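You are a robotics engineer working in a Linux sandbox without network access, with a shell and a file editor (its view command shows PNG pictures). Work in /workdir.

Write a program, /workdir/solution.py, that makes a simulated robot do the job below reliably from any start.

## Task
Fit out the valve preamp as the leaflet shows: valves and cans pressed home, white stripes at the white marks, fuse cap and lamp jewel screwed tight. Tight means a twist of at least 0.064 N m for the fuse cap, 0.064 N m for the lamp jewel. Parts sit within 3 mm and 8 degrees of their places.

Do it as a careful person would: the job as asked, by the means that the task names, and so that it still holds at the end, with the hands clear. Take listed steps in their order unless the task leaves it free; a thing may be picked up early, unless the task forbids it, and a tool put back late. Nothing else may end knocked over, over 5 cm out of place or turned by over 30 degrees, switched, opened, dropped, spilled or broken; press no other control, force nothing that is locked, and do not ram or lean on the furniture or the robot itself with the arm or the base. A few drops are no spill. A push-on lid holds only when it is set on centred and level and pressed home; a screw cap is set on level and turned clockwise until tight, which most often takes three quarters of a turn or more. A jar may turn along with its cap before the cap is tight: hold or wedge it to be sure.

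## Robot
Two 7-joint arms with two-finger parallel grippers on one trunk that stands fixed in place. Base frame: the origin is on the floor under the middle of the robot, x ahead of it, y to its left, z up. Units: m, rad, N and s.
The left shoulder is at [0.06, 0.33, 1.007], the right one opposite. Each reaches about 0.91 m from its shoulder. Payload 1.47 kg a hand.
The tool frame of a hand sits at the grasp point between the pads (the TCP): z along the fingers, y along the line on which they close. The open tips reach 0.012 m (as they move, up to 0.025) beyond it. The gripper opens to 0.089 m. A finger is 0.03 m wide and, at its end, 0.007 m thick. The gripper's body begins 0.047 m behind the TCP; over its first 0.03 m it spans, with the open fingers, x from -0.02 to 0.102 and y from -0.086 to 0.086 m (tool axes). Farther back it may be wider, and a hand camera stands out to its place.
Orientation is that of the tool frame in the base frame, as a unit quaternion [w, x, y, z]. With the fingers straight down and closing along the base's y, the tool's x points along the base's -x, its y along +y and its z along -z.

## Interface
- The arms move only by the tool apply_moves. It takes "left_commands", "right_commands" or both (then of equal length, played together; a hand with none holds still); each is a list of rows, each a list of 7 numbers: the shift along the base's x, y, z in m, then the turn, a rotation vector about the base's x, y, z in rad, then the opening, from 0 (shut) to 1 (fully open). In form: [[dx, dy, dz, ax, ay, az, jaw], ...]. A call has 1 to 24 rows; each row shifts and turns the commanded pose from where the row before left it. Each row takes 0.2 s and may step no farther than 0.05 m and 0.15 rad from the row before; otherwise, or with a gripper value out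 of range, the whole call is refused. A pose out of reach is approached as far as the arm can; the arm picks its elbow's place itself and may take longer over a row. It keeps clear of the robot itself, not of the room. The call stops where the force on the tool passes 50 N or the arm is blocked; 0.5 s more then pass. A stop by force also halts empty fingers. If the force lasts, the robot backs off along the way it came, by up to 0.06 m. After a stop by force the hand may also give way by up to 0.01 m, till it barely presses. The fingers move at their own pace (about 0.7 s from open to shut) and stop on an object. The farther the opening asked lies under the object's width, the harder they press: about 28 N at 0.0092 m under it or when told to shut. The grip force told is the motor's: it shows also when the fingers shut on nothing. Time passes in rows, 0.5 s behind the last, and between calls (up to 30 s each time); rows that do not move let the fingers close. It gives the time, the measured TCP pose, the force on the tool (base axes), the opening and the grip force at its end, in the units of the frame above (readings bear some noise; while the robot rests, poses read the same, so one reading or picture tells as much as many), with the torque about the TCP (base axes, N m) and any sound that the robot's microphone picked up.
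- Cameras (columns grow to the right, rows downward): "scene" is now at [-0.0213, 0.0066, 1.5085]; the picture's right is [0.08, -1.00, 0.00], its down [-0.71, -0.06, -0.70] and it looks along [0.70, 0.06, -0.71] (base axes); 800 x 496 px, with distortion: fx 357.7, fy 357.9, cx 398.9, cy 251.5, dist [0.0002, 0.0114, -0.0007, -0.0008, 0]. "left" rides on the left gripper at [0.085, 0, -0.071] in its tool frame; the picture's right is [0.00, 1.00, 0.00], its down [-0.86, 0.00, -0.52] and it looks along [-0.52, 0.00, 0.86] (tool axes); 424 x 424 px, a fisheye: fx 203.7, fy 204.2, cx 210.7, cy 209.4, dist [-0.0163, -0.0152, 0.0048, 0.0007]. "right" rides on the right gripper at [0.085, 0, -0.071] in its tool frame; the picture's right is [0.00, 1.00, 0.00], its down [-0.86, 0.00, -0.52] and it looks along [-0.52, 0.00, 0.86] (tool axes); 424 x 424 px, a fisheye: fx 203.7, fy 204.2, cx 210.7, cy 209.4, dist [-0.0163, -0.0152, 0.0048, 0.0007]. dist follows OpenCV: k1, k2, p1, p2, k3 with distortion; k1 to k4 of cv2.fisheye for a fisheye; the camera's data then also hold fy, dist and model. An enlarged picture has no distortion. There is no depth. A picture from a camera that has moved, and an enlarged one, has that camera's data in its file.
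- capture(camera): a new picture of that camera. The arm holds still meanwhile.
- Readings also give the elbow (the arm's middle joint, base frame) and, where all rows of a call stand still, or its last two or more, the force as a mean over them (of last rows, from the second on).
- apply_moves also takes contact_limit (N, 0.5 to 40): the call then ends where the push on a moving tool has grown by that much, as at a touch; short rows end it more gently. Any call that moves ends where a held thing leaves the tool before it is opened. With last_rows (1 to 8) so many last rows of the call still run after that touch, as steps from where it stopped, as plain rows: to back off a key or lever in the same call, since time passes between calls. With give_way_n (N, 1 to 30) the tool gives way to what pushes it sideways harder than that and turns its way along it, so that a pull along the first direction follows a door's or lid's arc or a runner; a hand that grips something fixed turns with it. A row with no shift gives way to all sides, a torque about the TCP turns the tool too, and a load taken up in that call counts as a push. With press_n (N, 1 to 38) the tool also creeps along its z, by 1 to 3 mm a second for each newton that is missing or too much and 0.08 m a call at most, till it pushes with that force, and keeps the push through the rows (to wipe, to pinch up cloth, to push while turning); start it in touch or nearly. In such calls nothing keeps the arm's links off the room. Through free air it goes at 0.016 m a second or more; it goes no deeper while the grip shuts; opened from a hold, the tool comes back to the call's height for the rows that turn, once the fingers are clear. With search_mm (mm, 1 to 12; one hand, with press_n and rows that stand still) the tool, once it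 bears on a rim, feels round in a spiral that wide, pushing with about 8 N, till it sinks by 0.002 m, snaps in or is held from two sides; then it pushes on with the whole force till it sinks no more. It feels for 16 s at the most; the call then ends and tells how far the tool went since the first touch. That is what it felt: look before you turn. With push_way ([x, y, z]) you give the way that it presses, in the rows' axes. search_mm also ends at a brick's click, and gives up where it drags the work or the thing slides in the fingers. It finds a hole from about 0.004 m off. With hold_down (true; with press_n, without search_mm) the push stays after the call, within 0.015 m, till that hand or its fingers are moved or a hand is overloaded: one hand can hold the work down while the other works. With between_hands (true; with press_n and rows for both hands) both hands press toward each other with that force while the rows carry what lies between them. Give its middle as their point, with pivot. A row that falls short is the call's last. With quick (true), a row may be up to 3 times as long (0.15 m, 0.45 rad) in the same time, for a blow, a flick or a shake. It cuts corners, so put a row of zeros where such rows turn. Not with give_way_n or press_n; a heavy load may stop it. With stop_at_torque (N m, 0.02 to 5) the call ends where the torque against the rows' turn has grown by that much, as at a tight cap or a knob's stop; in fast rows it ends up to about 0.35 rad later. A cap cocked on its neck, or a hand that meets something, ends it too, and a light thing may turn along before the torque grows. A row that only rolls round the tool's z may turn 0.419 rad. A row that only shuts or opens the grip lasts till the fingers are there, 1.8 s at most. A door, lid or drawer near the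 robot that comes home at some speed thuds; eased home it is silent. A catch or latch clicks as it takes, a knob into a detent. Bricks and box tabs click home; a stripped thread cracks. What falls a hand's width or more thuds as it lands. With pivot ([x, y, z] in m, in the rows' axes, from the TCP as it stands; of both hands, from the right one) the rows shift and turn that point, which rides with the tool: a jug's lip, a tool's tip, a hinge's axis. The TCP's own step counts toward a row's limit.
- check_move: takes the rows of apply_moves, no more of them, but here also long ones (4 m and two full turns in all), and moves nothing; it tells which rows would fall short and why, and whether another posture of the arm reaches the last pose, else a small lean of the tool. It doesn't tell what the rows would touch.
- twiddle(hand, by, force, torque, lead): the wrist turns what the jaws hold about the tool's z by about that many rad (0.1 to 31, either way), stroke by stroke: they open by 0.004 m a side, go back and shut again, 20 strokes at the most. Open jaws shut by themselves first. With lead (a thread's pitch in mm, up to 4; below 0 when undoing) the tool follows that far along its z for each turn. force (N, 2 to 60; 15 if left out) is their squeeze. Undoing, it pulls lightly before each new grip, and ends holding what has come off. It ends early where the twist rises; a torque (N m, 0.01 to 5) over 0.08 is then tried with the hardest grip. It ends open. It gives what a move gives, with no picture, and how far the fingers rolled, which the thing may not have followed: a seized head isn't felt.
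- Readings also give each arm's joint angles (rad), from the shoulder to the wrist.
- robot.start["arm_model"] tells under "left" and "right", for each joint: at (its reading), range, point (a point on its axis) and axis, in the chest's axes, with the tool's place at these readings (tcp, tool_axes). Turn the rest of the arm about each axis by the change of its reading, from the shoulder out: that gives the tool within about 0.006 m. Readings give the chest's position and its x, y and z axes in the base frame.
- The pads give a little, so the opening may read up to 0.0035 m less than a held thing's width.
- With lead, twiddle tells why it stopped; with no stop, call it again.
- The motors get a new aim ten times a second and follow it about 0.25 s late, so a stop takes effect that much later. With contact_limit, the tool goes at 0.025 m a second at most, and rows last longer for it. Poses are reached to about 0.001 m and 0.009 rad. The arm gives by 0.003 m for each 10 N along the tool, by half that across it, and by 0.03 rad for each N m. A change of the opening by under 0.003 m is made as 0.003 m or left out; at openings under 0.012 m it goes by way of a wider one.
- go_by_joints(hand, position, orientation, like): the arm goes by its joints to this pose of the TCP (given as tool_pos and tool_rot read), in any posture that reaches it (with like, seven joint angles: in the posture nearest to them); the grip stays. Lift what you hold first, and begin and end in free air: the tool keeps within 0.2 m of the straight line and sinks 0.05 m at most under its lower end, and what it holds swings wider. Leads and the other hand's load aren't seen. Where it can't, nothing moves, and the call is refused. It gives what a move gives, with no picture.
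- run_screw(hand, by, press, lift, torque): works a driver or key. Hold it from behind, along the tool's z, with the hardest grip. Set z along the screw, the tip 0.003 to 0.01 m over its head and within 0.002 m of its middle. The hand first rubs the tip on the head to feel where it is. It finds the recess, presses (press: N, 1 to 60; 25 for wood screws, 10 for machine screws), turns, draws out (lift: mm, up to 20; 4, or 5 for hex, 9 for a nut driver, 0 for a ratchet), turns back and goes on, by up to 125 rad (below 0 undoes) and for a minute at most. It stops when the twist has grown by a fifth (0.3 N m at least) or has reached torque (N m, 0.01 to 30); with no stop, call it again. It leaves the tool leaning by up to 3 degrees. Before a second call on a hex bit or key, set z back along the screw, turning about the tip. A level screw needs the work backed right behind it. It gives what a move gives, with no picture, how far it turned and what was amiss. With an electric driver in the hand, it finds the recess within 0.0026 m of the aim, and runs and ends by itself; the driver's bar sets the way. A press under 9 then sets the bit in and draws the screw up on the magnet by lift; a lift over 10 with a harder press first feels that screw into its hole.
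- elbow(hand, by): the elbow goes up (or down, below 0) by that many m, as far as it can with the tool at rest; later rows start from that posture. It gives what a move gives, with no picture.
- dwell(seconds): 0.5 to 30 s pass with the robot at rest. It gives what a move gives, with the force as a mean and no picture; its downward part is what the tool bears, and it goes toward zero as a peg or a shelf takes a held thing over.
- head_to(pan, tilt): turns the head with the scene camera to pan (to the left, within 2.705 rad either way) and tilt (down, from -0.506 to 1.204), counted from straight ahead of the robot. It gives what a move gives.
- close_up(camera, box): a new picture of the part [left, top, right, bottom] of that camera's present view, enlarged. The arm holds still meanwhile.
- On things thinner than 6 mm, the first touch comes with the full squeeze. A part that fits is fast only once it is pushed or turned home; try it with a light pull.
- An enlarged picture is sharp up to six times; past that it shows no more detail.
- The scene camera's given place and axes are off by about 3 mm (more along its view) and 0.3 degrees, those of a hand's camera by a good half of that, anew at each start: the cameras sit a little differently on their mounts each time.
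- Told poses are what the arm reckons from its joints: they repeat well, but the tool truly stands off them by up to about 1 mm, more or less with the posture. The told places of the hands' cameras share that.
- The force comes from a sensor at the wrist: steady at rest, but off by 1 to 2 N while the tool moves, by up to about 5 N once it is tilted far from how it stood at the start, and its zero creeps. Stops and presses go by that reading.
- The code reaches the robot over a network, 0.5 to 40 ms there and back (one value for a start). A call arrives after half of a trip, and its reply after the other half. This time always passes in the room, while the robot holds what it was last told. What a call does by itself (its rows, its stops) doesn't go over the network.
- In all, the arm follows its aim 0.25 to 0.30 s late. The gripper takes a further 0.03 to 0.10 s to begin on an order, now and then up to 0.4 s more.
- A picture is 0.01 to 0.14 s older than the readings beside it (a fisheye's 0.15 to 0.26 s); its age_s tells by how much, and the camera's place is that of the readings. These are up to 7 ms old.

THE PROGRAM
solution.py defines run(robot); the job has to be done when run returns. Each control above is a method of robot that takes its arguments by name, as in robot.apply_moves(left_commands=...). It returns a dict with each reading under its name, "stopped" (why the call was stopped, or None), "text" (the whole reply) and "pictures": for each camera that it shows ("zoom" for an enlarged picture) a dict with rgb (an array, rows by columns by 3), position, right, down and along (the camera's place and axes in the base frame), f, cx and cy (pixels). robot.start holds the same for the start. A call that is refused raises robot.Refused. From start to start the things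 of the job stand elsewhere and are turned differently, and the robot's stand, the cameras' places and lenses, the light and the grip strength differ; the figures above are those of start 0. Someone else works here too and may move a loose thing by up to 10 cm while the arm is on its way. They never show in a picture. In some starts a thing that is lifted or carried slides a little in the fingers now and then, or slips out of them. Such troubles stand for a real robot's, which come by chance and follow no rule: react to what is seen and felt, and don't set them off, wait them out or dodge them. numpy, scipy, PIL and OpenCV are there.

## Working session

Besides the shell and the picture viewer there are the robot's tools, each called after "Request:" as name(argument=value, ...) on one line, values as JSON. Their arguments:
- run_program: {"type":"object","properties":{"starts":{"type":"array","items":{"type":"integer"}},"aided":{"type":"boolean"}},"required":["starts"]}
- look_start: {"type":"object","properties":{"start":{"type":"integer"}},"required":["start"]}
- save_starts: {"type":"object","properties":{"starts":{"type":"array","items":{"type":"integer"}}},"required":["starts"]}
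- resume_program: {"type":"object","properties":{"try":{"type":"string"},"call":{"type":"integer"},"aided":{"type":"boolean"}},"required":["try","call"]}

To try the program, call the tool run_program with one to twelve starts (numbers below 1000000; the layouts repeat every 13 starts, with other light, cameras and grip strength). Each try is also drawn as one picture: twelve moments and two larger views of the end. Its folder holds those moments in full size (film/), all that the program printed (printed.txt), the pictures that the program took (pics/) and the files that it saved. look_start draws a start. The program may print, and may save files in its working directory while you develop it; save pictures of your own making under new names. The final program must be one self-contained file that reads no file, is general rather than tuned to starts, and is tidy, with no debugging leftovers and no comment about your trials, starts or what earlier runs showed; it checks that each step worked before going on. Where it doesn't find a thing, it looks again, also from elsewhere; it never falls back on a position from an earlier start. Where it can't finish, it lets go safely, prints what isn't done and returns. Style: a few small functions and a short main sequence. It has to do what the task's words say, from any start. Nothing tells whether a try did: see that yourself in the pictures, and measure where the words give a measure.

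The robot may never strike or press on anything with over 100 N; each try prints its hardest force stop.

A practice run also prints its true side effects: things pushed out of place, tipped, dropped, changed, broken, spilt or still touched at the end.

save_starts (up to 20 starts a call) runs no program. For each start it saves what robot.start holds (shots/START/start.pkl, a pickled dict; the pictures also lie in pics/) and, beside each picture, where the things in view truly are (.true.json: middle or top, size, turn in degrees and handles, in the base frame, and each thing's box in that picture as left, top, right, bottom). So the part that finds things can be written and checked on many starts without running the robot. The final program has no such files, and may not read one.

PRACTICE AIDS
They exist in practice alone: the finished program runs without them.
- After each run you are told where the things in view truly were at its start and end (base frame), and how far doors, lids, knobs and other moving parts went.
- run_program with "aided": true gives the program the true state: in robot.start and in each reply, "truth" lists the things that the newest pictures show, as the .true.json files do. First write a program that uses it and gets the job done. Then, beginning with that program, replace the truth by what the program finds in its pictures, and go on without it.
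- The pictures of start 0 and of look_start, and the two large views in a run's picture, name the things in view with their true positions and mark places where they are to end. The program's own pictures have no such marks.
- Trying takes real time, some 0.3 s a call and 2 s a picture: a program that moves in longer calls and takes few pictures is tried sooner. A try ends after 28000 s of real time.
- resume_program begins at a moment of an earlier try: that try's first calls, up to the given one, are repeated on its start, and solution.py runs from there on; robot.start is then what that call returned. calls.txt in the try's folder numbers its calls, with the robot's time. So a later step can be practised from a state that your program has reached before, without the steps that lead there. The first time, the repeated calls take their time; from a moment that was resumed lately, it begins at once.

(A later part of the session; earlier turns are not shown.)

```bash
cd /workdir; cat src/a_base.py src/b_see.py
```

```text
"""Fits out the valve preamp: valves, shield cans, fuse, lamp jewel and fuse cap."""
from dataclasses import dataclass

import cv2
import numpy as np
from scipy import ndimage
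from scipy.optimize import least_squares, minimize
from scipy.spatial.transform import Rotation

UP = np.array([0.0, 0.0, 1.0])
TABLE, HOLDER_TOP, DECK = 0.740, 0.760, 0.796
WALL_Y = 0.50
FULL_OPENING = 0.0889
TIGHT, THREAD = 0.12, 6 * np.pi  # the twist that ends the screwing, and the turn that the threads take
PAD_MIDDLE, PAD_CORNER = (0.0, 0.0, 0.003), (-0.013, 0.0, 0.023)


class Trouble(Exception):
    """A step did not work."""


@dataclass(frozen=True)
class Kind:
    """A kind of round part. Outlines are (radius, height) in mm; heights count from the foot of the part."""
    profile: tuple      # its shape, from the foot up
    rings: tuple        # the circles that show on its top
    marks: tuple        # the circles of its seat, over the deck
    pad: tuple          # the point of the tool that takes the part's axis ...
    hold: float         # ... this far over the foot
    rim: float          # the height of the foot where it meets its seat
    home: float         # and where it is home
    sure: float = 0.23  # the match with a picture from which it counts as seen


OCTAL_SOCKET = ((17.9, 14), (16.2, 15), (4, 15))
FUSE_HOLDER = ((11, 10.5), (6.6, 20), (4.5, 20))
SMALL_ARCS = ((10.6, 9), (9.3, 18.5), (10.6, 43))  # circles on a small valve, of which only the near side shows
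RECTIFIER = Kind(((16.5, 14), (16, 33), (15, 74.5), (11.3, 82.5), (4, 86.5)),
                 ((11.3, 82.5), (14.9, 75.5)), OCTAL_SOCKET, PAD_MIDDLE, 0.058, 0.811, 0.797)
OUTPUT = Kind(((16.5, 14), (16.5, 33), (22.1, 61.5), (20.2, 73), (14.6, 95), (11.3, 102.5), (4, 106.5)),
              ((11.3, 102.5), (14.4, 95.5)), OCTAL_SOCKET, PAD_MIDDLE, 0.067, 0.811, 0.797)
SMALL = Kind(((10.4, 7.5), (10.7, 46.5), (1.6, 58)), ((1.6, 58),),
             ((12.4, 8), (10.7, 9), (1.5, 9)), PAD_MIDDLE, 0.039, 0.805, 0.798)
CAN = Kind(((15, 0), (15, 62.5), (13.6, 64)), ((13.5, 64), (6.9, 64)),
           ((10.7, 48), (1.6, 60)), PAD_MIDDLE, 0.047, 0.856, 0.796, 0.3)
FUSE = Kind(((3.1, 15), (3.1, 31.5), (2.6, 32)), ((2.7, 32),), FUSE_HOLDER, PAD_CORNER, 0.020, 0.816, 0.796, 0.45)
JEWEL = Kind(((10, 0), (10.5, 17.5), (4, 25)), ((10.6, 17.5), (9.1, 18)),
             ((10.1, 3, 6), (6.2, 7)), PAD_CORNER, 0.0065, 0.817, 0.799, 0.42)
CAP = Kind(((10.9, 0), (10.9, 25), (10, 27)), ((10, 27),), FUSE_HOLDER, PAD_CORNER, 0.0065, 0.828, 0.806, 0.3)


@dataclass(eq=False)
class Part:
    name: str
    kind: Kind
    seat: tuple         # its place on the preamp
    slot: tuple = None  # its hole in the holder, with the height of its foot there
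    paint: str = None   # the colour by which a loose part is found
    foot: np.ndarray = None
    slid: np.ndarray = 0  # by how much it is off its place in the fingers, in the tool's axes
    fitted: bool = False

    width = property(lambda self: max(radius for radius, z in self.kind.profile[2 * self.keyed:]) / 500)
    height = property(lambda self: self.kind.profile[-1][1] / 1000)
    pad = property(lambda self: np.add(self.kind.pad, self.slid))
    keyed = property(lambda self: self.kind in (RECTIFIER, OUTPUT))
    threaded = property(lambda self: self.kind in (JEWEL, CAP))


def kit():
    """The parts in the leaflet's order."""
    v1, v2, v3, lamp, fuse = ((x, -0.034) for x in (-0.120, -0.063, -0.006, 0.055, 0.115))
    return [
        Part('rectifier', RECTIFIER, (-0.022, 0.041), (0.036, 0.062, 0.746)),
        Part('output valve', OUTPUT, (-0.100, 0.041), (-0.036, 0.062, 0.746)),
        Part('valve V3', SMALL, v3, (0.036, -0.004, 0.753)),
        Part('valve V2', SMALL, v2, (-0.036, -0.064, 0.753)),
        Part('valve V1', SMALL, v1, (-0.036, -0.004, 0.753)),
        Part('red can', CAN, v1, paint='red'),
        Part('yellow can', CAN, v2, paint='yellow'),
        Part('blue can', CAN, v3, paint='blue'),
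        Part('fuse', FUSE, fuse, (0.036, -0.064, 0.745)),
        Part('lamp jewel', JEWEL, lamp, paint='red'),
        Part('fuse cap', CAP, fuse, paint='black'),
    ]


def heading(angle):
    return np.array([np.cos(angle), np.sin(angle), 0.0])


def unit(vector):
    return vector / np.linalg.norm(vector)


def wrap(angle):
    return (angle + np.pi) % (2 * np.pi) - np.pi


def placed(pose, points):
    """Points given in the frame of a thing standing at pose (x, y, yaw), in the base frame."""
    return points @ np.array([heading(pose[2]), heading(pose[2] + np.pi / 2), UP]) + [pose[0], pose[1], 0.0]


def tool_frame(azimuth, tilt):
    """Fingers down, leaning by tilt toward azimuth, with the camera on top."""
    return Rotation.from_euler('ZYX', [azimuth, -tilt, np.pi])


def tcp_at(part, foot, rot):
    return foot + part.kind.hold * UP - rot.apply(part.pad)


# ---------------------------------------------------------------- the arms

class Hand:
    """One arm with its gripper and camera."""

    def __init__(self, robot, side):
        self.robot, self.side, self.reply = robot, side, robot.start
        self.sign = 1 if side == 'left' else -1
        self.model = {k: np.array(v) for k, v in robot.start['arm_model'][side].items()}
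        self.chest = np.array(robot.start['chest position'])
        self.shoulder = self.chest + self.model['point'][0]
        self.jaw, self.free = 1.0, np.zeros(3)
        self.parked = self.steady = False
        self.first_rot, self.mount = self.rot, camera_mount(self)

    pos = property(lambda self: np.array(self.reply[self.side + '_tool_pos']))
    rot = property(lambda self: Rotation.from_quat(np.roll(self.reply[self.side + '_tool_rot'], -1)))
    force = property(lambda self: np.array(self.reply[self.side + '_ft_force']))
    azimuth = property(lambda self: self.rot.as_euler('ZYX')[0])
    tilt = property(lambda self: -self.rot.as_euler('ZYX')[1])
    width = property(lambda self: self.reply[self.side + '_width'])

    def rows(self, by=(0, 0, 0), turn=(0, 0, 0), step=0.025, swing=0.14):
        count = int(max(np.linalg.norm(by) / step, np.linalg.norm(turn) / swing)) + 1
        return [[*(np.r_[by, turn] / count).tolist(), self.jaw]] * count

    def jaw_row(self, opening):
        self.jaw = float(np.clip(opening / FULL_OPENING, 0, 1))
        return self.rows()

    def play(self, rows, **options):
        """Plays rows; tells why they were stopped, if they were."""
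        self.parked = self.steady = False
        for i in range(0, len(rows), 24):
            self.reply = self.robot.apply_moves(**{self.side + '_commands': rows[i:i + 24]}, **options)
            if self.reply['stopped']:
                return self.reply['stopped']
        return None

    def shift(self, by, turn=(0, 0, 0), **options):
        return self.play(self.rows(by, turn), **options)

    def go(self, rows, **options):
        """Plays rows that nothing should stop."""
        if self.play(rows, **options):
            raise Trouble(self.reply['stopped'])

    def grip(self, opening):
        self.play(self.jaw_row(opening))

    def rest(self):
        if not self.steady:
            self.reply, self.steady = self.robot.dwell(seconds=0.5), True

    def links(self, joints):
        """The TCP, the tool's axes and the joints' places at these joint angles."""
        m = self.model
        turn, origin, places = np.eye(3), self.chest, []
        turns = Rotation.from_rotvec(m['axis'] * (joints - m['at'])[:, None]).as_matrix()
        for point, own in zip(m['point'], turns):
            places.append(turn @ point + origin)
            origin, turn = origin + turn @ (point - own @ point), turn @ own
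        return turn @ m['tcp'] + origin, turn @ m['tool_axes'].T, np.array(places)

    def posture(self, pos, rot, near=None):
        """Joint angles for a pose: those nearest to near, or else with a straight wrist and the elbow up."""
        def error(joints):
            tcp, axes, places = self.links(joints)
            liking = joints * [0, 0, 0.05, 0, 0.3, 0, 0.02] if near is None else 0.2 * (joints - near)
            outward = np.maximum(0, self.sign * places[3:5, 1] - 0.35) * (20 if self.side == 'left' else 1)
            return np.r_[100 * (tcp - pos), 20 * (axes - rot.as_matrix()).ravel(), liking, outward]

        low, high = self.model['range'].T
        first = [-self.sign * self.bearing(pos), 0.5, 0, 1.7, 0, 0.5, 0] if near is None else near
        return least_squares(error, np.clip(first, low + 0.11, high - 0.11), bounds=(low + 0.1, high - 0.1)).x

    def bearing(self, pos):
        return np.arctan2(pos[1] - self.shoulder[1], pos[0] - self.shoulder[0])

    def spare_reach(self, pos, rot):
        along = rot.apply(UP)
        arm = pos - 0.247 * along - self.shoulder
        return 0.649 - np.hypot(np.linalg.norm(np.cross(arm, along)) - 0.076, arm @ along)

    def elbow(self, pos, rot):
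        """About where the elbow goes while the wrist is straight."""
        line = unit(pos - self.shoulder)
        return self.shoulder + 0.22 * line + 0.26 * unit(np.cross(line, np.cross(line, rot.apply(UP))))

    def stages(self, a, b, depth=0):
        """Splits the way between two (place, turn, joints) till the joints keep the tool near the straight line."""
        between = (a[2] + b[2]) / 2
        stray = self.links(between)[0] - (self.links(a[2])[0] + self.links(b[2])[0]) / 2
        leeway = 0.006 + max(0, min(a[0][2], b[0][2]) - 0.97) / 2
        if stray[2] > -leeway and np.linalg.norm(stray) < 4 * leeway:
            return [b]
        if depth == 4:
            return [(*b[:2], None)]
        pos, rot = (a[0] + b[0]) / 2, Rotation.concatenate([a[1], b[1]]).mean()
        middle = (pos, rot, self.posture(pos, rot, between))
        return self.stages(a, middle, depth + 1) + self.stages(middle, b, depth + 1)

    def travel(self, pos, rot):
        """Goes straight to a pose, by the joints so that the elbow stays off the wall."""
        joints = np.array(self.reply[self.side + '_joint angles'])
        for at, way, like in self.stages((self.pos, self.rot, joints), (pos, rot, self.posture(pos, rot))):
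            if like is None or not self.swing(at, way, like):
                self.shift(at - self.pos, (way * self.rot.inv()).as_rotvec())
            if self.reply['stopped']:
                raise Trouble(self.reply['stopped'])

    def swing(self, pos, rot, like):
        self.parked = self.steady = False
        try:
            self.reply = self.robot.go_by_joints(hand=self.side, position=pos.tolist(), like=like.tolist(),
                                                 orientation=np.roll(rot.as_quat(), 1).tolist())
        except self.robot.Refused:
            return False
        return True

    def park(self):
        """Goes where the arm hides nothing on the table and is in nobody's way."""
        if not self.parked:
            if self.pos[2] < 0.98:
                self.shift([-0.04, 0, 0.99 - self.pos[2]])
            self.travel(np.array([0.36, 0.30 * self.sign, 1.13]), tool_frame(0, 0))
            self.parked = True


# ---------------------------------------------------------------- pictures

def project(picture, points):
    """Where points of the room lie in a picture, as columns and rows."""
    rays = np.asarray(points) - picture['position']
    x, y, z = (rays @ np.asarray(picture[axis]) for axis in ('right', 'down', 'along'))
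    if picture.get('model') == 'fisheye':
        side = np.hypot(x, y) + 1e-9
        angle = np.arctan2(side, z)
        z = side / (angle * np.polyval([*picture['dist'][::-1], 1], angle ** 2))
    return np.stack([picture['cx'] + picture['f'] * x / z,
                     picture['cy'] + picture.get('fy', picture['f']) * y / z], axis=-1) - 0.5


def sample(picture, image, points):
    """The values of an image that lies over the picture, at a table of points of the room."""
    return cv2.remap(image, project(picture, points).astype(np.float32), None, cv2.INTER_LINEAR)


def edges(picture):
    """Each pixel's edge, as a vector no longer than 1 at twice the angle of its slope."""
    if 'edges' not in picture:
        light = cv2.GaussianBlur(np.sqrt(picture['rgb'] + np.float32(8)), (0, 0), 1.0)
        twice = ((cv2.Sobel(light, -1, 1, 0) + 1j * cv2.Sobel(light, -1, 0, 1)) ** 2).sum(-1)
        size = np.sqrt(abs(twice)) + 1e-6
        twice /= size * (size + 4)
        picture['edges'] = np.dstack([twice.real, twice.imag]).astype(np.float32)
    return picture['edges']


def strokes(corners, count=1):
    """A path through corners as short strokes, each given by its two ends."""
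    points = np.linspace(corners[:-1], corners[1:], count + 1)
    return np.stack([points[:-1], points[1:]], axis=2).reshape(-1, 2, 3)


def circle(radius, centre, count=48):
    angles = np.linspace(0, 2 * np.pi, count + 1)
    return np.column_stack([np.cos(angles), np.sin(angles), 0 * angles]) * radius + centre


def match(picture, drawing, shifts=np.zeros((1, 3))):
    """How well the picture's edges run along the strokes of a drawing, for each of its shifts."""
    way = np.diff(project(picture, drawing), axis=1)[:, 0] @ [1, 1j]
    twice = -(way / (abs(way) + 1e-9)) ** 2
    seen = sample(picture, edges(picture), drawing.mean(1) + shifts[:, None])
    return (seen[..., 0] * twice.real + seen[..., 1] * twice.imag).mean(1)


def square(reach, step):
    line = np.arange(-reach, reach + step / 2, step)
    return np.array([(x, y, 0) for x in line for y in line])


def locate(picture, draw, guess, reach, thirds=(0.0,)):
    """Fits draw(pose) to the picture, with x and y within reach of the guess and the third value off by thirds.

    Gives the pose and how well it matches.
    """
    pixel = np.linalg.norm(draw(guess).mean((0, 1)) - picture['position']) / picture['f']
    shifts = square(reach, max(1.5 * pixel, reach / 50))
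    scores = np.array([match(picture, draw(guess + third * UP), shifts) for third in thirds])
    third, shift = np.unravel_index(scores.argmax(), scores.shape)
    guess = guess + thirds[third] * UP + shifts[shift]
    steps = np.diag([pixel, pixel, np.ptp(thirds) / len(thirds)])[:min(3, len(thirds) + 1)]
    found = minimize(lambda by: -match(picture, draw(guess + by @ steps))[0], np.zeros(len(steps)),
                     method='Nelder-Mead',
                     options={'initial_simplex': np.eye(len(steps) + 1, len(steps)), 'xatol': 0.03, 'fatol': 1})
    return guess + found.x @ steps, -found.fun


def outline(picture, points, count=64):
    """The strokes along which the picture shows the rim of a convex thing with these points."""
    pixels = project(picture, points)
    hull = cv2.convexHull(pixels.astype(np.float32), returnPoints=False)[:, 0]
    hull = np.r_[hull, hull[0]]
    along = np.r_[0, np.cumsum(np.linalg.norm(np.diff(pixels[hull], axis=0), axis=1))]
    even = np.linspace(0, along[-1], count + 1)
    return strokes(np.column_stack([np.interp(even, along, values) for values in points[hull].T]))


def close_up(robot, camera, *box):
    return robot.close_up(camera=camera, box=[int(round(edge)) for edge in box])['pictures']['zoom']


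def photo(hand, point, size):
    """An enlarged picture from the hand's camera, about size wide at point."""
    hand.rest()
    first, position = hand.robot.start['pictures'][hand.side], hand.pos + hand.rot.apply(hand.mount)
    turn = hand.rot * hand.first_rot.inv()
    camera = dict(first, position=position, **{axis: turn.apply(first[axis]) for axis in ('right', 'down', 'along')})
    half = min(first['f'] * np.arctan2(size / 2, np.linalg.norm(point - position)), 150)
    column, row = np.clip(project(camera, point), half, len(first['rgb']) - half)
    picture = close_up(hand.robot, hand.side, column - half, row - half, column + half, row + half)
    return dict(picture, position=position)
```

```bash
cd /workdir; cat src/b_find.py src/c_plan.py
```

```text
# ---------------------------------------------------------------- finding things

CELL = 0.002
GRID = np.stack(np.meshgrid(np.arange(0.36, 1.12, CELL), np.arange(-0.50, 0.56, CELL), [0.0], indexing='ij'), -1)[:, :, 0]
WORK_AREA = (abs(GRID[..., 0] - 0.71) < 0.24) & (abs(GRID[..., 1] - 0.06) < 0.42)
PREAMP = ((-0.150, -0.074, TABLE), (0.150, 0.0855, DECK))
KNOBS = ((0.040, -0.090, TABLE), (0.135, -0.074, 0.789))
TRANSFORMER = ((0.048, 0.003, DECK), (0.137, 0.077, 0.862))
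LEAFLET = ((-0.250, 0.130, TABLE), (0.250, 0.250, 1.02))
HOLDER = ((-0.060, -0.088, TABLE), (0.060, 0.088, HOLDER_TOP))
PAINTS = {'green': (158, 22, 0.18), 'wood': (29, 11, 0.33), 'red': (0, 14, 0.55), 'yellow': (48, 12, 0.58),
          'blue': (218, 17, 0.55), 'any': (0, 181, 0.24)}  # hue, its spread, least saturation


def corners(box):
    return np.array([(x[0], y[1], z[2]) for z in box for x, y in zip([*box, *box[::-1]], sorted(box * 2))])


def lathe(circles, foot):
    return np.vstack([circle(radius / 1000, foot + z / 1000 * UP) for radius, z in circles])


def rings(circles, foot=0.0):
    """Strokes along level circles; one with a third number has so many corners."""
    return np.vstack([strokes(circle(radius / 1000, z / 1000 * UP, *sides), 48 // max(sides, default=48))
                      for radius, z, *sides in circles]) + foot


def painted(picture, paint):
    """Where a picture of the table shows a paint. The bare table counts as white."""
    if 'hsv' not in picture:
        rgb = cv2.GaussianBlur(picture['rgb'].astype(np.float32), (0, 0), 0.8)
        seen = sample(picture, rgb, GRID + TABLE * UP)[WORK_AREA & (GRID[..., 0] < 0.72)]
        picture['hsv'] = cv2.cvtColor(rgb / np.median(seen[seen.min(1) > 0], axis=0), cv2.COLOR_RGB2HSV)
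    hue, saturation, light = picture['hsv'].transpose(2, 0, 1)
    if paint == 'black':
        return np.float32((light < 0.42) & (saturation < 0.35))
    middle, spread, least = PAINTS[paint]
    return np.float32((abs((hue - middle + 180) % 360 - 180) < spread) & (saturation > least) & (light > 0.15))


def find_box(picture, paint, box, level, details=np.zeros((0, 2, 3))):
    """The pose of a painted box whose front is toward the robot, or None."""
    plan = sample(picture, painted(picture, paint), GRID[::2, ::2] + level * UP)
    near, best = square(0.2, 2 * CELL), (0.4, None)
    for yaw in np.radians(range(-160, -19, 3)):
        local = placed((0, 0, -yaw), near)[:, :2]
        beyond = np.maximum(box[0][:2] - local, local - box[1][:2]).max(1).reshape(101, 101)
        inside, round_it = beyond < 0, abs(beyond - 0.012) < 0.01
        scores = cv2.filter2D(plan, -1, inside / inside.sum() - round_it / round_it.sum()) * WORK_AREA[::2, ::2]
        if scores.max() > best[0]:
            best = scores.max(), GRID[::2, ::2].reshape(-1, 3)[scores.argmax()] + yaw * UP
    return None if best[1] is None else fit_box(picture, box, best[1], details)


def fit_box(picture, box, guess, details):
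    top = np.vstack([strokes(corners(box)[[4, 5, 6, 7, 4]], 24), details])
    pose, score = locate(picture, lambda at: np.vstack([placed(at, top), outline(picture, placed(at, corners(box)))]),
                         guess, 0.016, np.radians(np.linspace(-5, 5, 11)))
    return pose if score > 0.2 else None


def figure(picture, part, foot):
    """The strokes that the picture should show of a part that stands at foot."""
    return np.vstack([outline(picture, lathe(part.kind.profile, foot)), rings(part.kind.rings, foot)])


def fit_part(picture, part, guess, reach):
    """The foot of a part that stands within reach of guess, or None."""
    drawing = figure(picture, part, guess) - guess
    foot, score = locate(picture, lambda at: drawing + at, guess, reach)
    return foot if score > part.kind.sure else None


def find_part(picture, part, taken):
    """The foot of a loose part, found by its paint where the picture is not taken by known things; or None."""
    feet = GRID[WORK_AREA & (sample(picture, taken, GRID + TABLE * UP) == 0)] + TABLE * UP
    ends, radius = ((0.020, 0.023), 0.008) if part.kind is JEWEL else ((0, part.height), part.width / 2)
    low, high = (project(picture, feet + z * UP) @ [[1], [1j]] for z in ends)
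    size = radius * picture['f'] / ((feet - picture['position']) @ picture['along'])[:, None]
    around = np.exp(1j * np.linspace(0, 2 * np.pi, 20, endpoint=False))

    def share(along, out):
        at = low + (high - low) * along + size * np.exp(1j * np.angle(high - low)) * out
        return ndimage.map_coordinates(painted(picture, part.paint), [at.imag, at.real], order=1).mean(1)

    scores = share(np.linspace(0, 1, 20), 0.6 * around ** 7) - share(np.clip(0.5 + around.real, 0, 1), 1.5 * around)
    return fit_part(picture, part, feet[scores.argmax()], 0.01) if scores.max() > 0.45 else None


def cover(picture, taken, points):
    """Marks the part of the picture that a convex thing with these points takes."""
    hull = cv2.convexHull(np.rint(project(picture, points)).astype(np.int32))
    cv2.fillConvexPoly(taken, hull, 1)
    cv2.polylines(taken, [hull], True, 1, 7)


def strangers(picture, taken):
    """The greatest height that coloured things, other than the known ones, can have on each cell of the table."""
    strange = cv2.morphologyEx(painted(picture, 'any') * (1 - taken), cv2.MORPH_OPEN, np.ones((5, 5)))
    solid, tops = GRID[..., 0] > 0.48, np.zeros(GRID.shape[:2])
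    for z in np.arange(TABLE + 0.002, 0.88, 0.004):
        solid &= sample(picture, strange, GRID + z * UP) > 0.5
        tops[solid] = z + 0.004
    return ndimage.grey_opening(tops, 9)


def find_stripe(picture, foot):
    """The way that the white stripe on an octal valve's base faces, or None."""
    toward = np.arctan2(*(picture['position'] - foot)[1::-1])
    angles = toward + np.radians(np.arange(-90, 91))
    band = np.array([[foot + 0.017 * heading(a) + z * UP for a in angles] for z in np.linspace(0.017, 0.028, 9)])
    light = np.log(np.median(sample(picture, picture['rgb'].min(2).astype(np.float32), band), axis=0) + 10)
    mean = ndimage.uniform_filter1d(light, 11)
    ridge = (mean - np.maximum(np.roll(mean, 14), np.roll(mean, -14)))[20:-20]
    peak = ridge.argmax()
    if ridge.max() < 0.5:
        return None
    near = slice(peak + 8, peak + 33)
    return np.average(angles[near], weights=light[near] > light[near].max() - ridge.max() / 2)


class Bench:
    """The two hands, and where the things of the job stand."""

    def __init__(self, robot):
        self.robot, self.parts = robot, kit()
        self.hands = Hand(robot, 'left'), Hand(robot, 'right')
        self.scene_offset = np.zeros(3)
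        self.amp = self.holder = self.others = None

    def park(self):
        for hand in self.hands:
            hand.park()

    def views(self):
        """Pictures of the table: from the head, and then from the hands at several places."""
        self.park()
        box = project(self.robot.start['pictures']['scene'], corners(((0.47, -0.36, TABLE), (0.95, 0.48, 0.86))))
        picture = close_up(self.robot, 'scene', *box.min(0), *box.max(0))
        yield dict(picture, position=picture['position'] + self.scene_offset)
        for hand, x, y in zip(self.hands[::-1] * 2, (0.5, 0.5, 0.62, 0.62), (-0.05, 0.1, -0.2, 0.25)):
            hand.travel(np.array([x, y, 1.05]), tool_frame(0, np.radians(30)))
            yield photo(hand, np.array([x + 0.15, y, TABLE]), 0.55)
            hand.park()

    def survey(self):
        """Finds everything anew, in as many views as it takes."""
        self.amp = self.holder = self.others = None
        for part in self.parts:
            part.foot = None
        for picture in self.views():
            if self.amp is None:
                self.amp = find_box(picture, 'green', PREAMP, DECK, self.seats())
            if self.holder is None:
                self.holder = find_box(picture, 'wood', HOLDER, HOLDER_TOP - 0.01)
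            if self.amp is not None and self.holder is not None and self.find_parts(picture):
                return
        if self.amp is None or self.holder is None:
            raise Trouble('the preamp or the valve holder is not to be seen')

    def seats(self):
        """The strokes of the preamp's empty seats."""
        return np.vstack([rings(part.kind.marks[:2], [*part.seat, DECK])[::3] for part in self.parts
                          if not part.fitted and part.kind is not CAN])

    def boxes(self):
        return [placed(self.amp, corners(box)) for box in (PREAMP, KNOBS, TRANSFORMER)] + [
            placed(self.holder, corners(HOLDER))]

    def find_parts(self, picture):
        """Tells whether all parts have a known place now."""
        taken = np.zeros(picture['rgb'].shape[:2], np.float32)
        for box in self.boxes():
            cover(picture, taken, box)
        for part in sorted(self.parts, key=lambda part: bool(part.paint) and not part.fitted):
            if part.fitted:
                part.foot = self.home(part)
            elif part.foot is None:
                part.foot = placed(self.holder, part.slot) if part.slot else find_part(picture, part, taken)
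            if part.foot is not None:
                cover(picture, taken, lathe(part.kind.profile, part.foot))
        if self.others is None:
            self.others = strangers(picture, taken)
        return all(part.foot is not None for part in self.parts)

    def home(self, part):
        return placed(self.amp, [*part.seat, part.kind.home])

    def align(self):
        """Brings the head's camera into line with the left hand's, by a look at the preamp from both."""
        self.survey()
        hand, middle = self.hands[0], np.r_[self.amp[:2], DECK]
        hand.travel(middle + [-0.1, 0.02, 0.19], tool_frame(hand.bearing(middle), np.radians(35)))
        near = fit_box(photo(hand, middle, 0.36), PREAMP, self.amp, self.seats())
        if near is not None:
            self.scene_offset = (near - self.amp) * [1, 1, 0]


def spot(hand, part, reach):
    """Measures with the hand's camera where a part stands. Gives the picture."""
    picture = photo(hand, part.foot + UP * part.height / 2, 0.04 + 0.7 * part.height + 2 * reach)
    foot = fit_part(picture, part, part.foot, reach)
    if foot is None:
        raise Trouble('it is not where it should be')
    part.foot = foot
    return picture


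def spot_seat(bench, hand, part):
    """Measures the part's seat with the hand's camera, and corrects the preamp's place by it, if it is seen."""
    drawing = placed((0, 0, bench.amp[2] + np.pi / 2), rings(part.kind.marks))
    guess = placed(bench.amp, [*part.seat, DECK])
    seat, score = locate(photo(hand, drawing.mean((0, 1)) + guess, 0.07), lambda at: drawing + at, guess, 0.01)
    if score > 0.33:
        bench.amp = bench.amp + seat - guess
    return score > 0.33


def spot_held(hand, part):
    """How the held part has slid in the fingers: its shift ahead and up, and its backward lean; or None."""
    grip, foot = hand.pos + hand.rot.apply(part.pad), -part.kind.hold * UP
    picture, top = photo(hand, grip + foot + part.height * UP, 0.05), rings(part.kind.rings, foot)
    if part.kind.pad == PAD_CORNER:
        at, score = locate(picture, lambda at: top + at, grip, 0.01)
        return ((at - grip) @ heading(hand.azimuth), 0, 0) if score > part.kind.sure else None
    if part.kind is SMALL:
        arcs = rings(SMALL_ARCS, foot)
        top = np.vstack([top, arcs[arcs[:, 0, 0] > 0.0025]])
    plane = np.array([heading(hand.azimuth), UP, heading(hand.azimuth - np.pi / 2)])
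    picture.update({axis: plane @ picture[axis] for axis in ('right', 'down', 'along')},
                   position=plane @ (picture['position'] - grip))
    body, top = lathe(part.kind.profile, foot)[:, [0, 2, 1]], top[..., [0, 2, 1]]
    pose, score = locate(picture, lambda at: np.vstack([outline(picture, placed(at, body), 48), placed(at, top)]),
                         np.zeros(3), 0.012, np.radians(np.linspace(-16, 16, 25)))
    return pose if score > part.kind.sure else None


def camera_mount(hand):
    """Where the hand's camera truly sits, in the tool's axes, as the open fingers in its first picture show."""
    mount, half = np.array([0.085, 0.0, -0.0707]), FULL_OPENING / 2
    pad = strokes(np.array([[0.0127, 0, 0.0102], [-0.0135, 0, 0.0102], [-0.0135, 0, -0.016]]), 12)
    back = strokes(np.array([[0.0147, 0.0088, -0.018], [0.0147, 0.0068, 0.0107], [0.0147, 0.002, 0.0107]]), 8)
    finger = np.vstack([pad, back]) + [0, half, 0]
    drawing = np.vstack([finger, finger * [1, -1, 1]]) @ hand.rot.as_matrix().T
    picture = dict(hand.robot.start['pictures'][hand.side], position=hand.rot.apply(mount))
    shift, score = locate(picture, lambda at: drawing + at, np.zeros(3), 0.006, np.linspace(-0.008, 0.008, 9))
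    return mount - hand.rot.inv().apply(shift) if score > 0.55 else mount


# ---------------------------------------------------------------- room to work

PLAY = 0.012  # by how much the open pads are wider than the part
LEVELS = np.arange(TABLE, 0.93, 0.003)


def cells(points):
    index = np.rint((np.asarray(points) - GRID[0, 0])[..., :2] / CELL).astype(int)
    return np.clip(index, 0, np.array(GRID.shape[:2]) - 1)


def skyline(bench, without):
    """The height of what stands on each cell of the table."""
    tops = np.where(GRID[..., 1] > WALL_Y, 2.0, bench.others)
    solids = [box - 0.004 * UP for box in bench.boxes()] + [placed(bench.amp, corners(LEAFLET))]
    solids += [circle(part.width / 2, part.foot + (part.height + 0.004) * UP) for part in bench.parts
               if part is not without and part.foot is not None and not (part.fitted and part.seat == without.seat)]
    for points in solids:
        ground = cv2.convexHull(cells(points)[:, ::-1].astype(np.int32))
        tops = np.maximum(tops, cv2.fillConvexPoly(np.zeros(tops.shape, np.uint8), ground, 1) * points[:, 2].max())
    return tops


def gripper_points(opening):
    """Points on the outside of the fingers, their links, the gripper's body and the camera."""
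    half, knuckle = opening / 2, 0.05 + 0.4 * opening

    def slab(depth, *outline):
        line = np.vstack([np.linspace(a, b, 7) for a, b in zip(outline, outline[1:])])
        return [(x, side * y, z) for x in np.linspace(-depth, depth, 5) for y, z in line for side in (-1, 1)]

    camera = [(x, y, z) for x in (0.04, 0.07, 0.102) for y in (-0.02, 0, 0.02) for z in (-0.05, -0.09)]
    return np.array(slab(0.015, (half, 0.025), (half + 0.007, 0.025), (half + 0.013, -0.015))
                    + slab(0.009, (half + 0.018, -0.015), (knuckle, -0.037), (knuckle, -0.06))
                    + slab(0.020, (0, -0.047), (0.05, -0.047))
                    + slab(0.040, (0, -0.085), (0.05, -0.085), (0.05, -0.2)) + camera)


class Room:
    """Tells how far the gripper stays from everything but one part."""

    def __init__(self, bench, part):
        self.part, self.tops = part, skyline(bench, part)
        self.gaps = np.array([cv2.distanceTransform((self.tops < z).astype(np.uint8), cv2.DIST_L2, 5)
                              for z in LEVELS]) * CELL
        self.points = gripper_points(part.width + PLAY)

    def margins(self, hand, foot, rot):
        """The clearance and the spare reach with the hand on the part at foot."""
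        tcp = tcp_at(self.part, foot, rot)
        points = rot.apply(self.points) + tcp
        level = np.clip(np.searchsorted(LEVELS, points[:, 2]) - 1, 0, len(LEVELS) - 1)
        wrist = tcp - 0.247 * rot.apply(UP)
        wall = WALL_Y - max(wrist[1] + 0.12, hand.elbow(tcp, rot)[1] + 0.135)
        gap = min(self.gaps[(level, *cells(points).T)].min(), wall)
        lift = max(self.part.kind.rim + 0.01 - foot[2], 0.03)
        return gap, min(hand.spare_reach(tcp + z * UP, rot) for z in (0, lift))

    def risks(self, hand, foot, tilt):
        """Azimuths, and for each a risk that is 1 where the gripper touches or the arm is at full stretch."""
        azimuths = hand.bearing(foot) + np.radians(np.arange(-100, 101, 5))
        gap, reach = np.array([self.margins(hand, foot, tool_frame(a, tilt)) for a in azimuths]).T
        return azimuths, np.exp(-gap / 0.0025) + np.exp(-reach / 0.008)

    def best(self, hand, foot, tilt):
        """The cost and the azimuth of the best way to come at foot."""
        azimuths, risks = self.risks(hand, foot, tilt)
        costs = np.where(risks < 1, risks, np.inf) + 0.08 * (azimuths - hand.bearing(foot)) ** 2
        return costs.min(), azimuths[costs.argmin()]

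    def sweep(self, hand, foot, tilt, most):
        """The ends of a range of azimuths at foot that is safe, and as wide as can be up to most."""
        azimuths, risks = self.risks(hand, foot, tilt)
        costs = risks + 0.02 * (azimuths - hand.bearing(foot)) ** 2
        for steps in range(round(most / np.radians(5)), 1, -1):
            worst = np.lib.stride_tricks.sliding_window_view(costs, steps + 1).max(1)
            if worst.min() < max(0.15, 1.5 * costs.min()):
                break
        return azimuths[worst.argmin()], azimuths[worst.argmin() + steps]

    def over(self, a, b):
        """A height that clears everything near the line from a to b."""
        lane = cv2.line(np.zeros(self.tops.shape, np.uint8), *(tuple(map(int, cells(p)[::-1])) for p in (a, b)),
                        1, int(0.14 / CELL))
        tops = self.tops[lane > 0]
        return max(tops[tops < 1].max(), DECK) + 0.015


def choose_grip(room, hands, start, goal):
    """The hand, the tilt and the two azimuths that leave the most room at both ends."""
    part, options = room.part, []
    usual = 'left' if part.kind in (RECTIFIER, OUTPUT, SMALL) else 'right'
    for hand in hands:
        for tilt in np.radians(range(20, 66, 5) if part.kind.pad == PAD_MIDDLE else range(20, 46, 5)):
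            (first, pick), (second, place) = room.best(hand, start, tilt), room.best(hand, goal, tilt)
            cost = first + second + 0.4 * (tilt - np.radians(30)) ** 2 + 0.3 * (hand.side != usual)
            options.append((cost, hand, tilt, pick, place))
    cost, *grip = min(options, key=lambda option: option[0])
    if np.isinf(cost):
        raise Trouble('there is no room to take it')
    return grip
```

```bash
cd /workdir; cat src/d_job.py
```

```text
# ---------------------------------------------------------------- handling

def carry(hand, room, pos, rot, hanging=0.03):
    """Up and across to over pos, with the lowest point that hangs under the TCP clear of everything."""
    level = room.over(hand.pos, pos) + hanging
    if hand.pos[2] < level - 0.002:
        hand.go(hand.rows((level - hand.pos[2]) * UP))
    hand.travel(np.r_[pos[:2], max(level, pos[2])], rot)


def holds(hand, part):
    return hand.jaw == 0 and abs(hand.width + 0.0008 - part.width) < min(0.004, part.width / 3)


def take(hand, room, rot):
    """Comes down on the part, measuring it on the way, and shuts the fingers on it."""
    part = room.part
    part.slid = 0
    over = (part.height - part.kind.hold + 0.04) * UP
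    carry(hand, room, tcp_at(part, part.foot, rot) + over, rot)
    hand.go(hand.rows(tcp_at(part, part.foot, rot) + over - hand.pos))
    spot(hand, part, 0.01)
    hand.go(hand.rows(tcp_at(part, part.foot, rot) + over - 0.005 * UP - hand.pos))
    for _ in range(2):
        if not hand.shift(tcp_at(part, part.foot, rot) - hand.pos, contact_limit=6):
            break
    else:
        raise Trouble('the fingers met something on their way down')
    spot(hand, part, 0.004)
    hand.go(hand.rows(tcp_at(part, part.foot, rot) - hand.pos) + hand.rows() + hand.jaw_row(0))
    if not holds(hand, part):
        raise Trouble('the fingers did not get it')


def let_go(hand, part):
    """Opens and draws back till the fingers are over the part."""
    rise = part.height - part.kind.hold + 0.03
    hand.play(hand.jaw_row(part.width + PLAY) + hand.rows(hand.rot.apply([0, 0, -0.02]) + rise * UP))


def turn_in_place(hand, room, angle):
    """Turns an octal valve where it stands, lifting it a little for each stroke."""
    part = room.part
    tilt = next((t for t in np.radians([0, 15]) if room.best(hand, part.foot, t)[0] < 0.5), np.radians(30))
    low, high = room.sweep(hand, part.foot, tilt, abs(angle) + 0.2)
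    count = int(abs(angle) / (high - low)) + 1
    stroke = angle / count * UP
    take(hand, room, tool_frame((low + high - stroke[2]) / 2, tilt))
    for again in range(count):
        rows = hand.jaw_row(part.width + PLAY) + hand.rows(turn=-stroke) + hand.jaw_row(0) if again else []
        hand.go(rows + hand.rows(0.002 * UP) + hand.rows(turn=stroke) + hand.rows(-0.002 * UP))
    let_go(hand, part)


def face_mark(bench, hand, room, turn):
    """Turns an octal valve till a carry with about this turn brings its stripe to the mark. Gives the true turn."""
    part, mark = room.part, bench.amp[2] - np.pi / 2
    view = np.clip(wrap(mark - turn + np.pi), hand.bearing(part.foot), hand.bearing(part.foot) + 0.7)
    for _ in range(6):
        carry(hand, room, part.foot + 0.14 * UP - 0.15 * heading(view), tool_frame(view, np.radians(35)))
        stripe = find_stripe(spot(hand, part, 0.01), part.foot)
        missing = np.radians(100) if stripe is None else wrap(mark - stripe - turn)
        if abs(missing) < np.radians(5):
            return turn + missing
        turn_in_place(hand, room, missing)
    raise Trouble('its stripe does not come round')


def pick_up(bench, room):
    """Takes the part in the way that leaves the most room. Gives the hand, and its azimuths here and at the seat."""
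    part = room.part
    hand, tilt, pick, place = choose_grip(room, bench.hands, part.foot, bench.home(part))
    hand.grip(part.width + PLAY)
    if part.keyed:
        place = pick + face_mark(bench, hand, room, place - pick)
    take(hand, room, tool_frame(pick, tilt))
    hand.go(hand.rows(0.02 * UP, step=0.011))
    return hand, pick, place


def hold_over(hand, room, foot, rot):
    """Carries the held part till its foot is at foot, or over it if things are in the way."""
    carry(hand, room, tcp_at(room.part, foot, rot), rot, tcp_at(room.part, np.zeros(3), rot)[2])


def straighten(hand, part):
    """Makes up for a slide of the held part in the fingers. Tells whether it had slid."""
    seen = spot_held(hand, part)
    if seen is None:
        return True
    ahead, up, lean = seen
    if abs(ahead - lean * (part.height - part.kind.hold)) < 0.0015 and abs(up) < 0.004 and abs(lean) < 0.045:
        return False
    part.slid = part.slid + hand.rot.inv().apply(ahead * heading(hand.azimuth) + up * UP)
    hand.go(hand.rows(turn=lean * heading(hand.azimuth + np.pi / 2)))
    return True


def bring(bench, hand, room, azimuth, nudge):
    """Carries the held part to just over its seat, and ahead of that by nudge, after a look at both."""
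    part, rot = room.part, tool_frame(azimuth, hand.tilt)
    rise = (part.kind.rim - part.kind.home) * UP
    for back in 0.045 + 0.06 * max(hand.tilt - 0.6, 0) + np.array([0, 0.025]):
        hold_over(hand, room, bench.home(part) + rise + 0.012 * UP - back * heading(azimuth), rot)
        if spot_seat(bench, hand, part):
            break
    else:
        raise Trouble('its seat is not where it should be')
    if not holds(hand, part) or straighten(hand, part) and part.threaded:
        raise Trouble('it has slid in the fingers')
    lower(hand, tcp_at(part, bench.home(part) + rise + 0.002 * UP + nudge * heading(azimuth), hand.rot))


def lower(hand, pos):
    """Across and then down to pos, noting on the way what the force reads in free air."""
    hand.go(hand.rows((pos - hand.pos) * [1, 1, 0]) + hand.rows((pos[2] + 0.006 - hand.pos[2]) * UP))
    hand.free = hand.force
    hand.go(hand.rows(pos - hand.pos) + hand.rows() * 2)


def press(hand, limit, floor, deep=np.inf):
    """Pushes straight down, giving way sideways, till the force or the floor is reached. Tells of a snap.

    Higher up than deep, it gives up early on a part that does not sink under the push.
    """
    lead, touch = np.zeros(2), hand.pos[2]
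    for _ in range(50):
        push, z, snapped = hand.force - hand.free, hand.pos[2], 'snap' in hand.reply['text']
        touch = z if push[2] < 4 else touch
        if snapped or push[2] > (12 if z > max(deep, touch - 0.001) else limit) or z < floor:
            break
        aside = np.clip(0.00025 * push[:2], -0.0015, 0.0015)
        lead += 0.35 * aside * (push[2] > 3)
        hand.shift(np.r_[aside + lead, -0.002 if push[2] < 4 else -0.003])
    relax(hand)
    return snapped


def relax(hand):
    """Gives way till the hand bears next to nothing."""
    for _ in range(6):
        push = hand.force - hand.free
        if np.linalg.norm(push) < 2.5:
            break
        hand.shift(np.clip(push * [0.00025, 0.00025, 0.0009], -0.016, 0.016))


def is_fast(hand):
    """Tries the held part with a light pull."""
    top = hand.pos[2] + 0.002
    for _ in range(15):
        if (hand.force - hand.free)[2] < -3.5 or hand.pos[2] > top:
            break
        hand.shift(0.001 * UP)
    fast = hand.pos[2] < top
    relax(hand)
    return fast


def plug(hand, part, home):
    """Presses a valve or a can home."""
    if part.kind is CAN:
        hand.shift((home + 0.005 - hand.pos[2]) * UP, contact_limit=4)
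    if not (press(hand, 32, home - 0.006, home + 0.004) or hand.pos[2] < home + 0.002 and is_fast(hand)):
        raise Trouble('it does not go home')


def drop_in(hand, home):
    """Lowers the fuse into its holder, as far as the fingers can follow."""
    press(hand, 4, home + 0.005)
    if hand.pos[2] > home + 0.009:
        raise Trouble('it does not go into its holder')


def screw(bench, hand, room, home):
    """Sets the cap or the jewel on its thread and turns it, stroke by stroke, till a new grip turns it no more."""
    part, total, stops = room.part, 0, 0
    hand.shift((home + 0.006 - hand.pos[2]) * UP, contact_limit=3)
    press(hand, 3, home - 0.004)
    low, high = room.sweep(hand, bench.home(part), hand.tilt, np.radians(70))
    while True:
        before, pivot = hand.azimuth, hand.rot.apply(part.pad).tolist()
        stopped = hand.play(hand.rows(-0.002 * UP) + hand.rows(turn=min(low - before, 0) * UP, swing=0.09),
                            pivot=pivot, stop_at_torque=TIGHT)
        total, stops = total + max(before - hand.azimuth, 0.02), stops + 1 if stopped else 0
        if stops > (1 if total > 0.7 * THREAD else 3) or total > 1.5 * THREAD or not holds(hand, part):
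            break
        rows = ([] if stopped else hand.rows(0.002 * UP)) + hand.jaw_row(part.width + PLAY)
        hand.go(rows + hand.rows(turn=(high - hand.azimuth) * UP) + hand.jaw_row(0),
                pivot=hand.rot.apply(part.pad).tolist())
    if not (stopped and holds(hand, part) and total > 0.7 * THREAD):
        raise Trouble('it does not run down its thread and get tight')


def install(bench, hand, room, azimuth, nudge):
    """Takes the held part to its seat and makes it fast there."""
    part = room.part
    bring(bench, hand, room, azimuth, nudge)
    home = tcp_at(part, bench.home(part), hand.rot)[2]
    if part.kind is FUSE:
        drop_in(hand, home)
    elif part.threaded:
        screw(bench, hand, room, home)
    else:
        plug(hand, part, home)


def put_back(hand, room, azimuth):
    """Sets the held part down where it was taken."""
    part = room.part
    hold_over(hand, room, part.foot, tool_frame(azimuth, hand.tilt))
    straighten(hand, part)
    lower(hand, tcp_at(part, part.foot + (0.016 if part.slot else 0.008) * UP, hand.rot))
    press(hand, 5, tcp_at(part, part.foot, hand.rot)[2] - 0.006)
    let_go(hand, part)


def fit(bench, part):
    """One try at a part, from finding it to having it fast in its place."""
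    bench.survey()
    if part.foot is None:
        raise Trouble('it is not to be seen')
    room = Room(bench, part)
    hand, pick, place = pick_up(bench, room)
    for nudge in (0,) if part.threaded else (0, 0.0015, -0.0015, 0.003, -0.003):
        try:
            install(bench, hand, room, place, nudge)
            part.fitted = True
            return let_go(hand, part)
        except Trouble as trouble:
            if not holds(hand, part):
                raise
            print(f'{part.name}: {trouble}')
    put_back(hand, room, pick)
    raise Trouble('it has been put back')


def withdraw(bench):
    """Opens shut fingers a little and lifts the hands off the work."""
    for hand in bench.hands:
        if not hand.parked:
            hand.rest()
            rows = hand.jaw_row(hand.width + PLAY) if hand.jaw == 0 else []
            hand.play(rows + hand.rows(max(0.97 - hand.pos[2], 0) * UP))


def insist(bench, step, *arguments):
    """Tries a step till it works, five times at the most. Tells whether it did."""
    for _ in range(5):
        try:
            step(bench, *arguments)
            return True
        except Trouble as trouble:
            print('Trouble:', trouble)
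            withdraw(bench)
    return False


def run(robot):
    bench = Bench(robot)
    for hand in bench.hands:
        roll = hand.reply[hand.side + '_joint angles'][6]
        hand.play(hand.rows(turn=-np.sign(roll) * hand.sign * np.pi * UP, swing=0.4))
    done = insist(bench, Bench.align) and all(insist(bench, fit, part) for part in bench.parts)
    insist(bench, Bench.park)
    print('Done.' if done else 'Not done: ' + ', '.join(part.name for part in bench.parts if not part.fitted))
```

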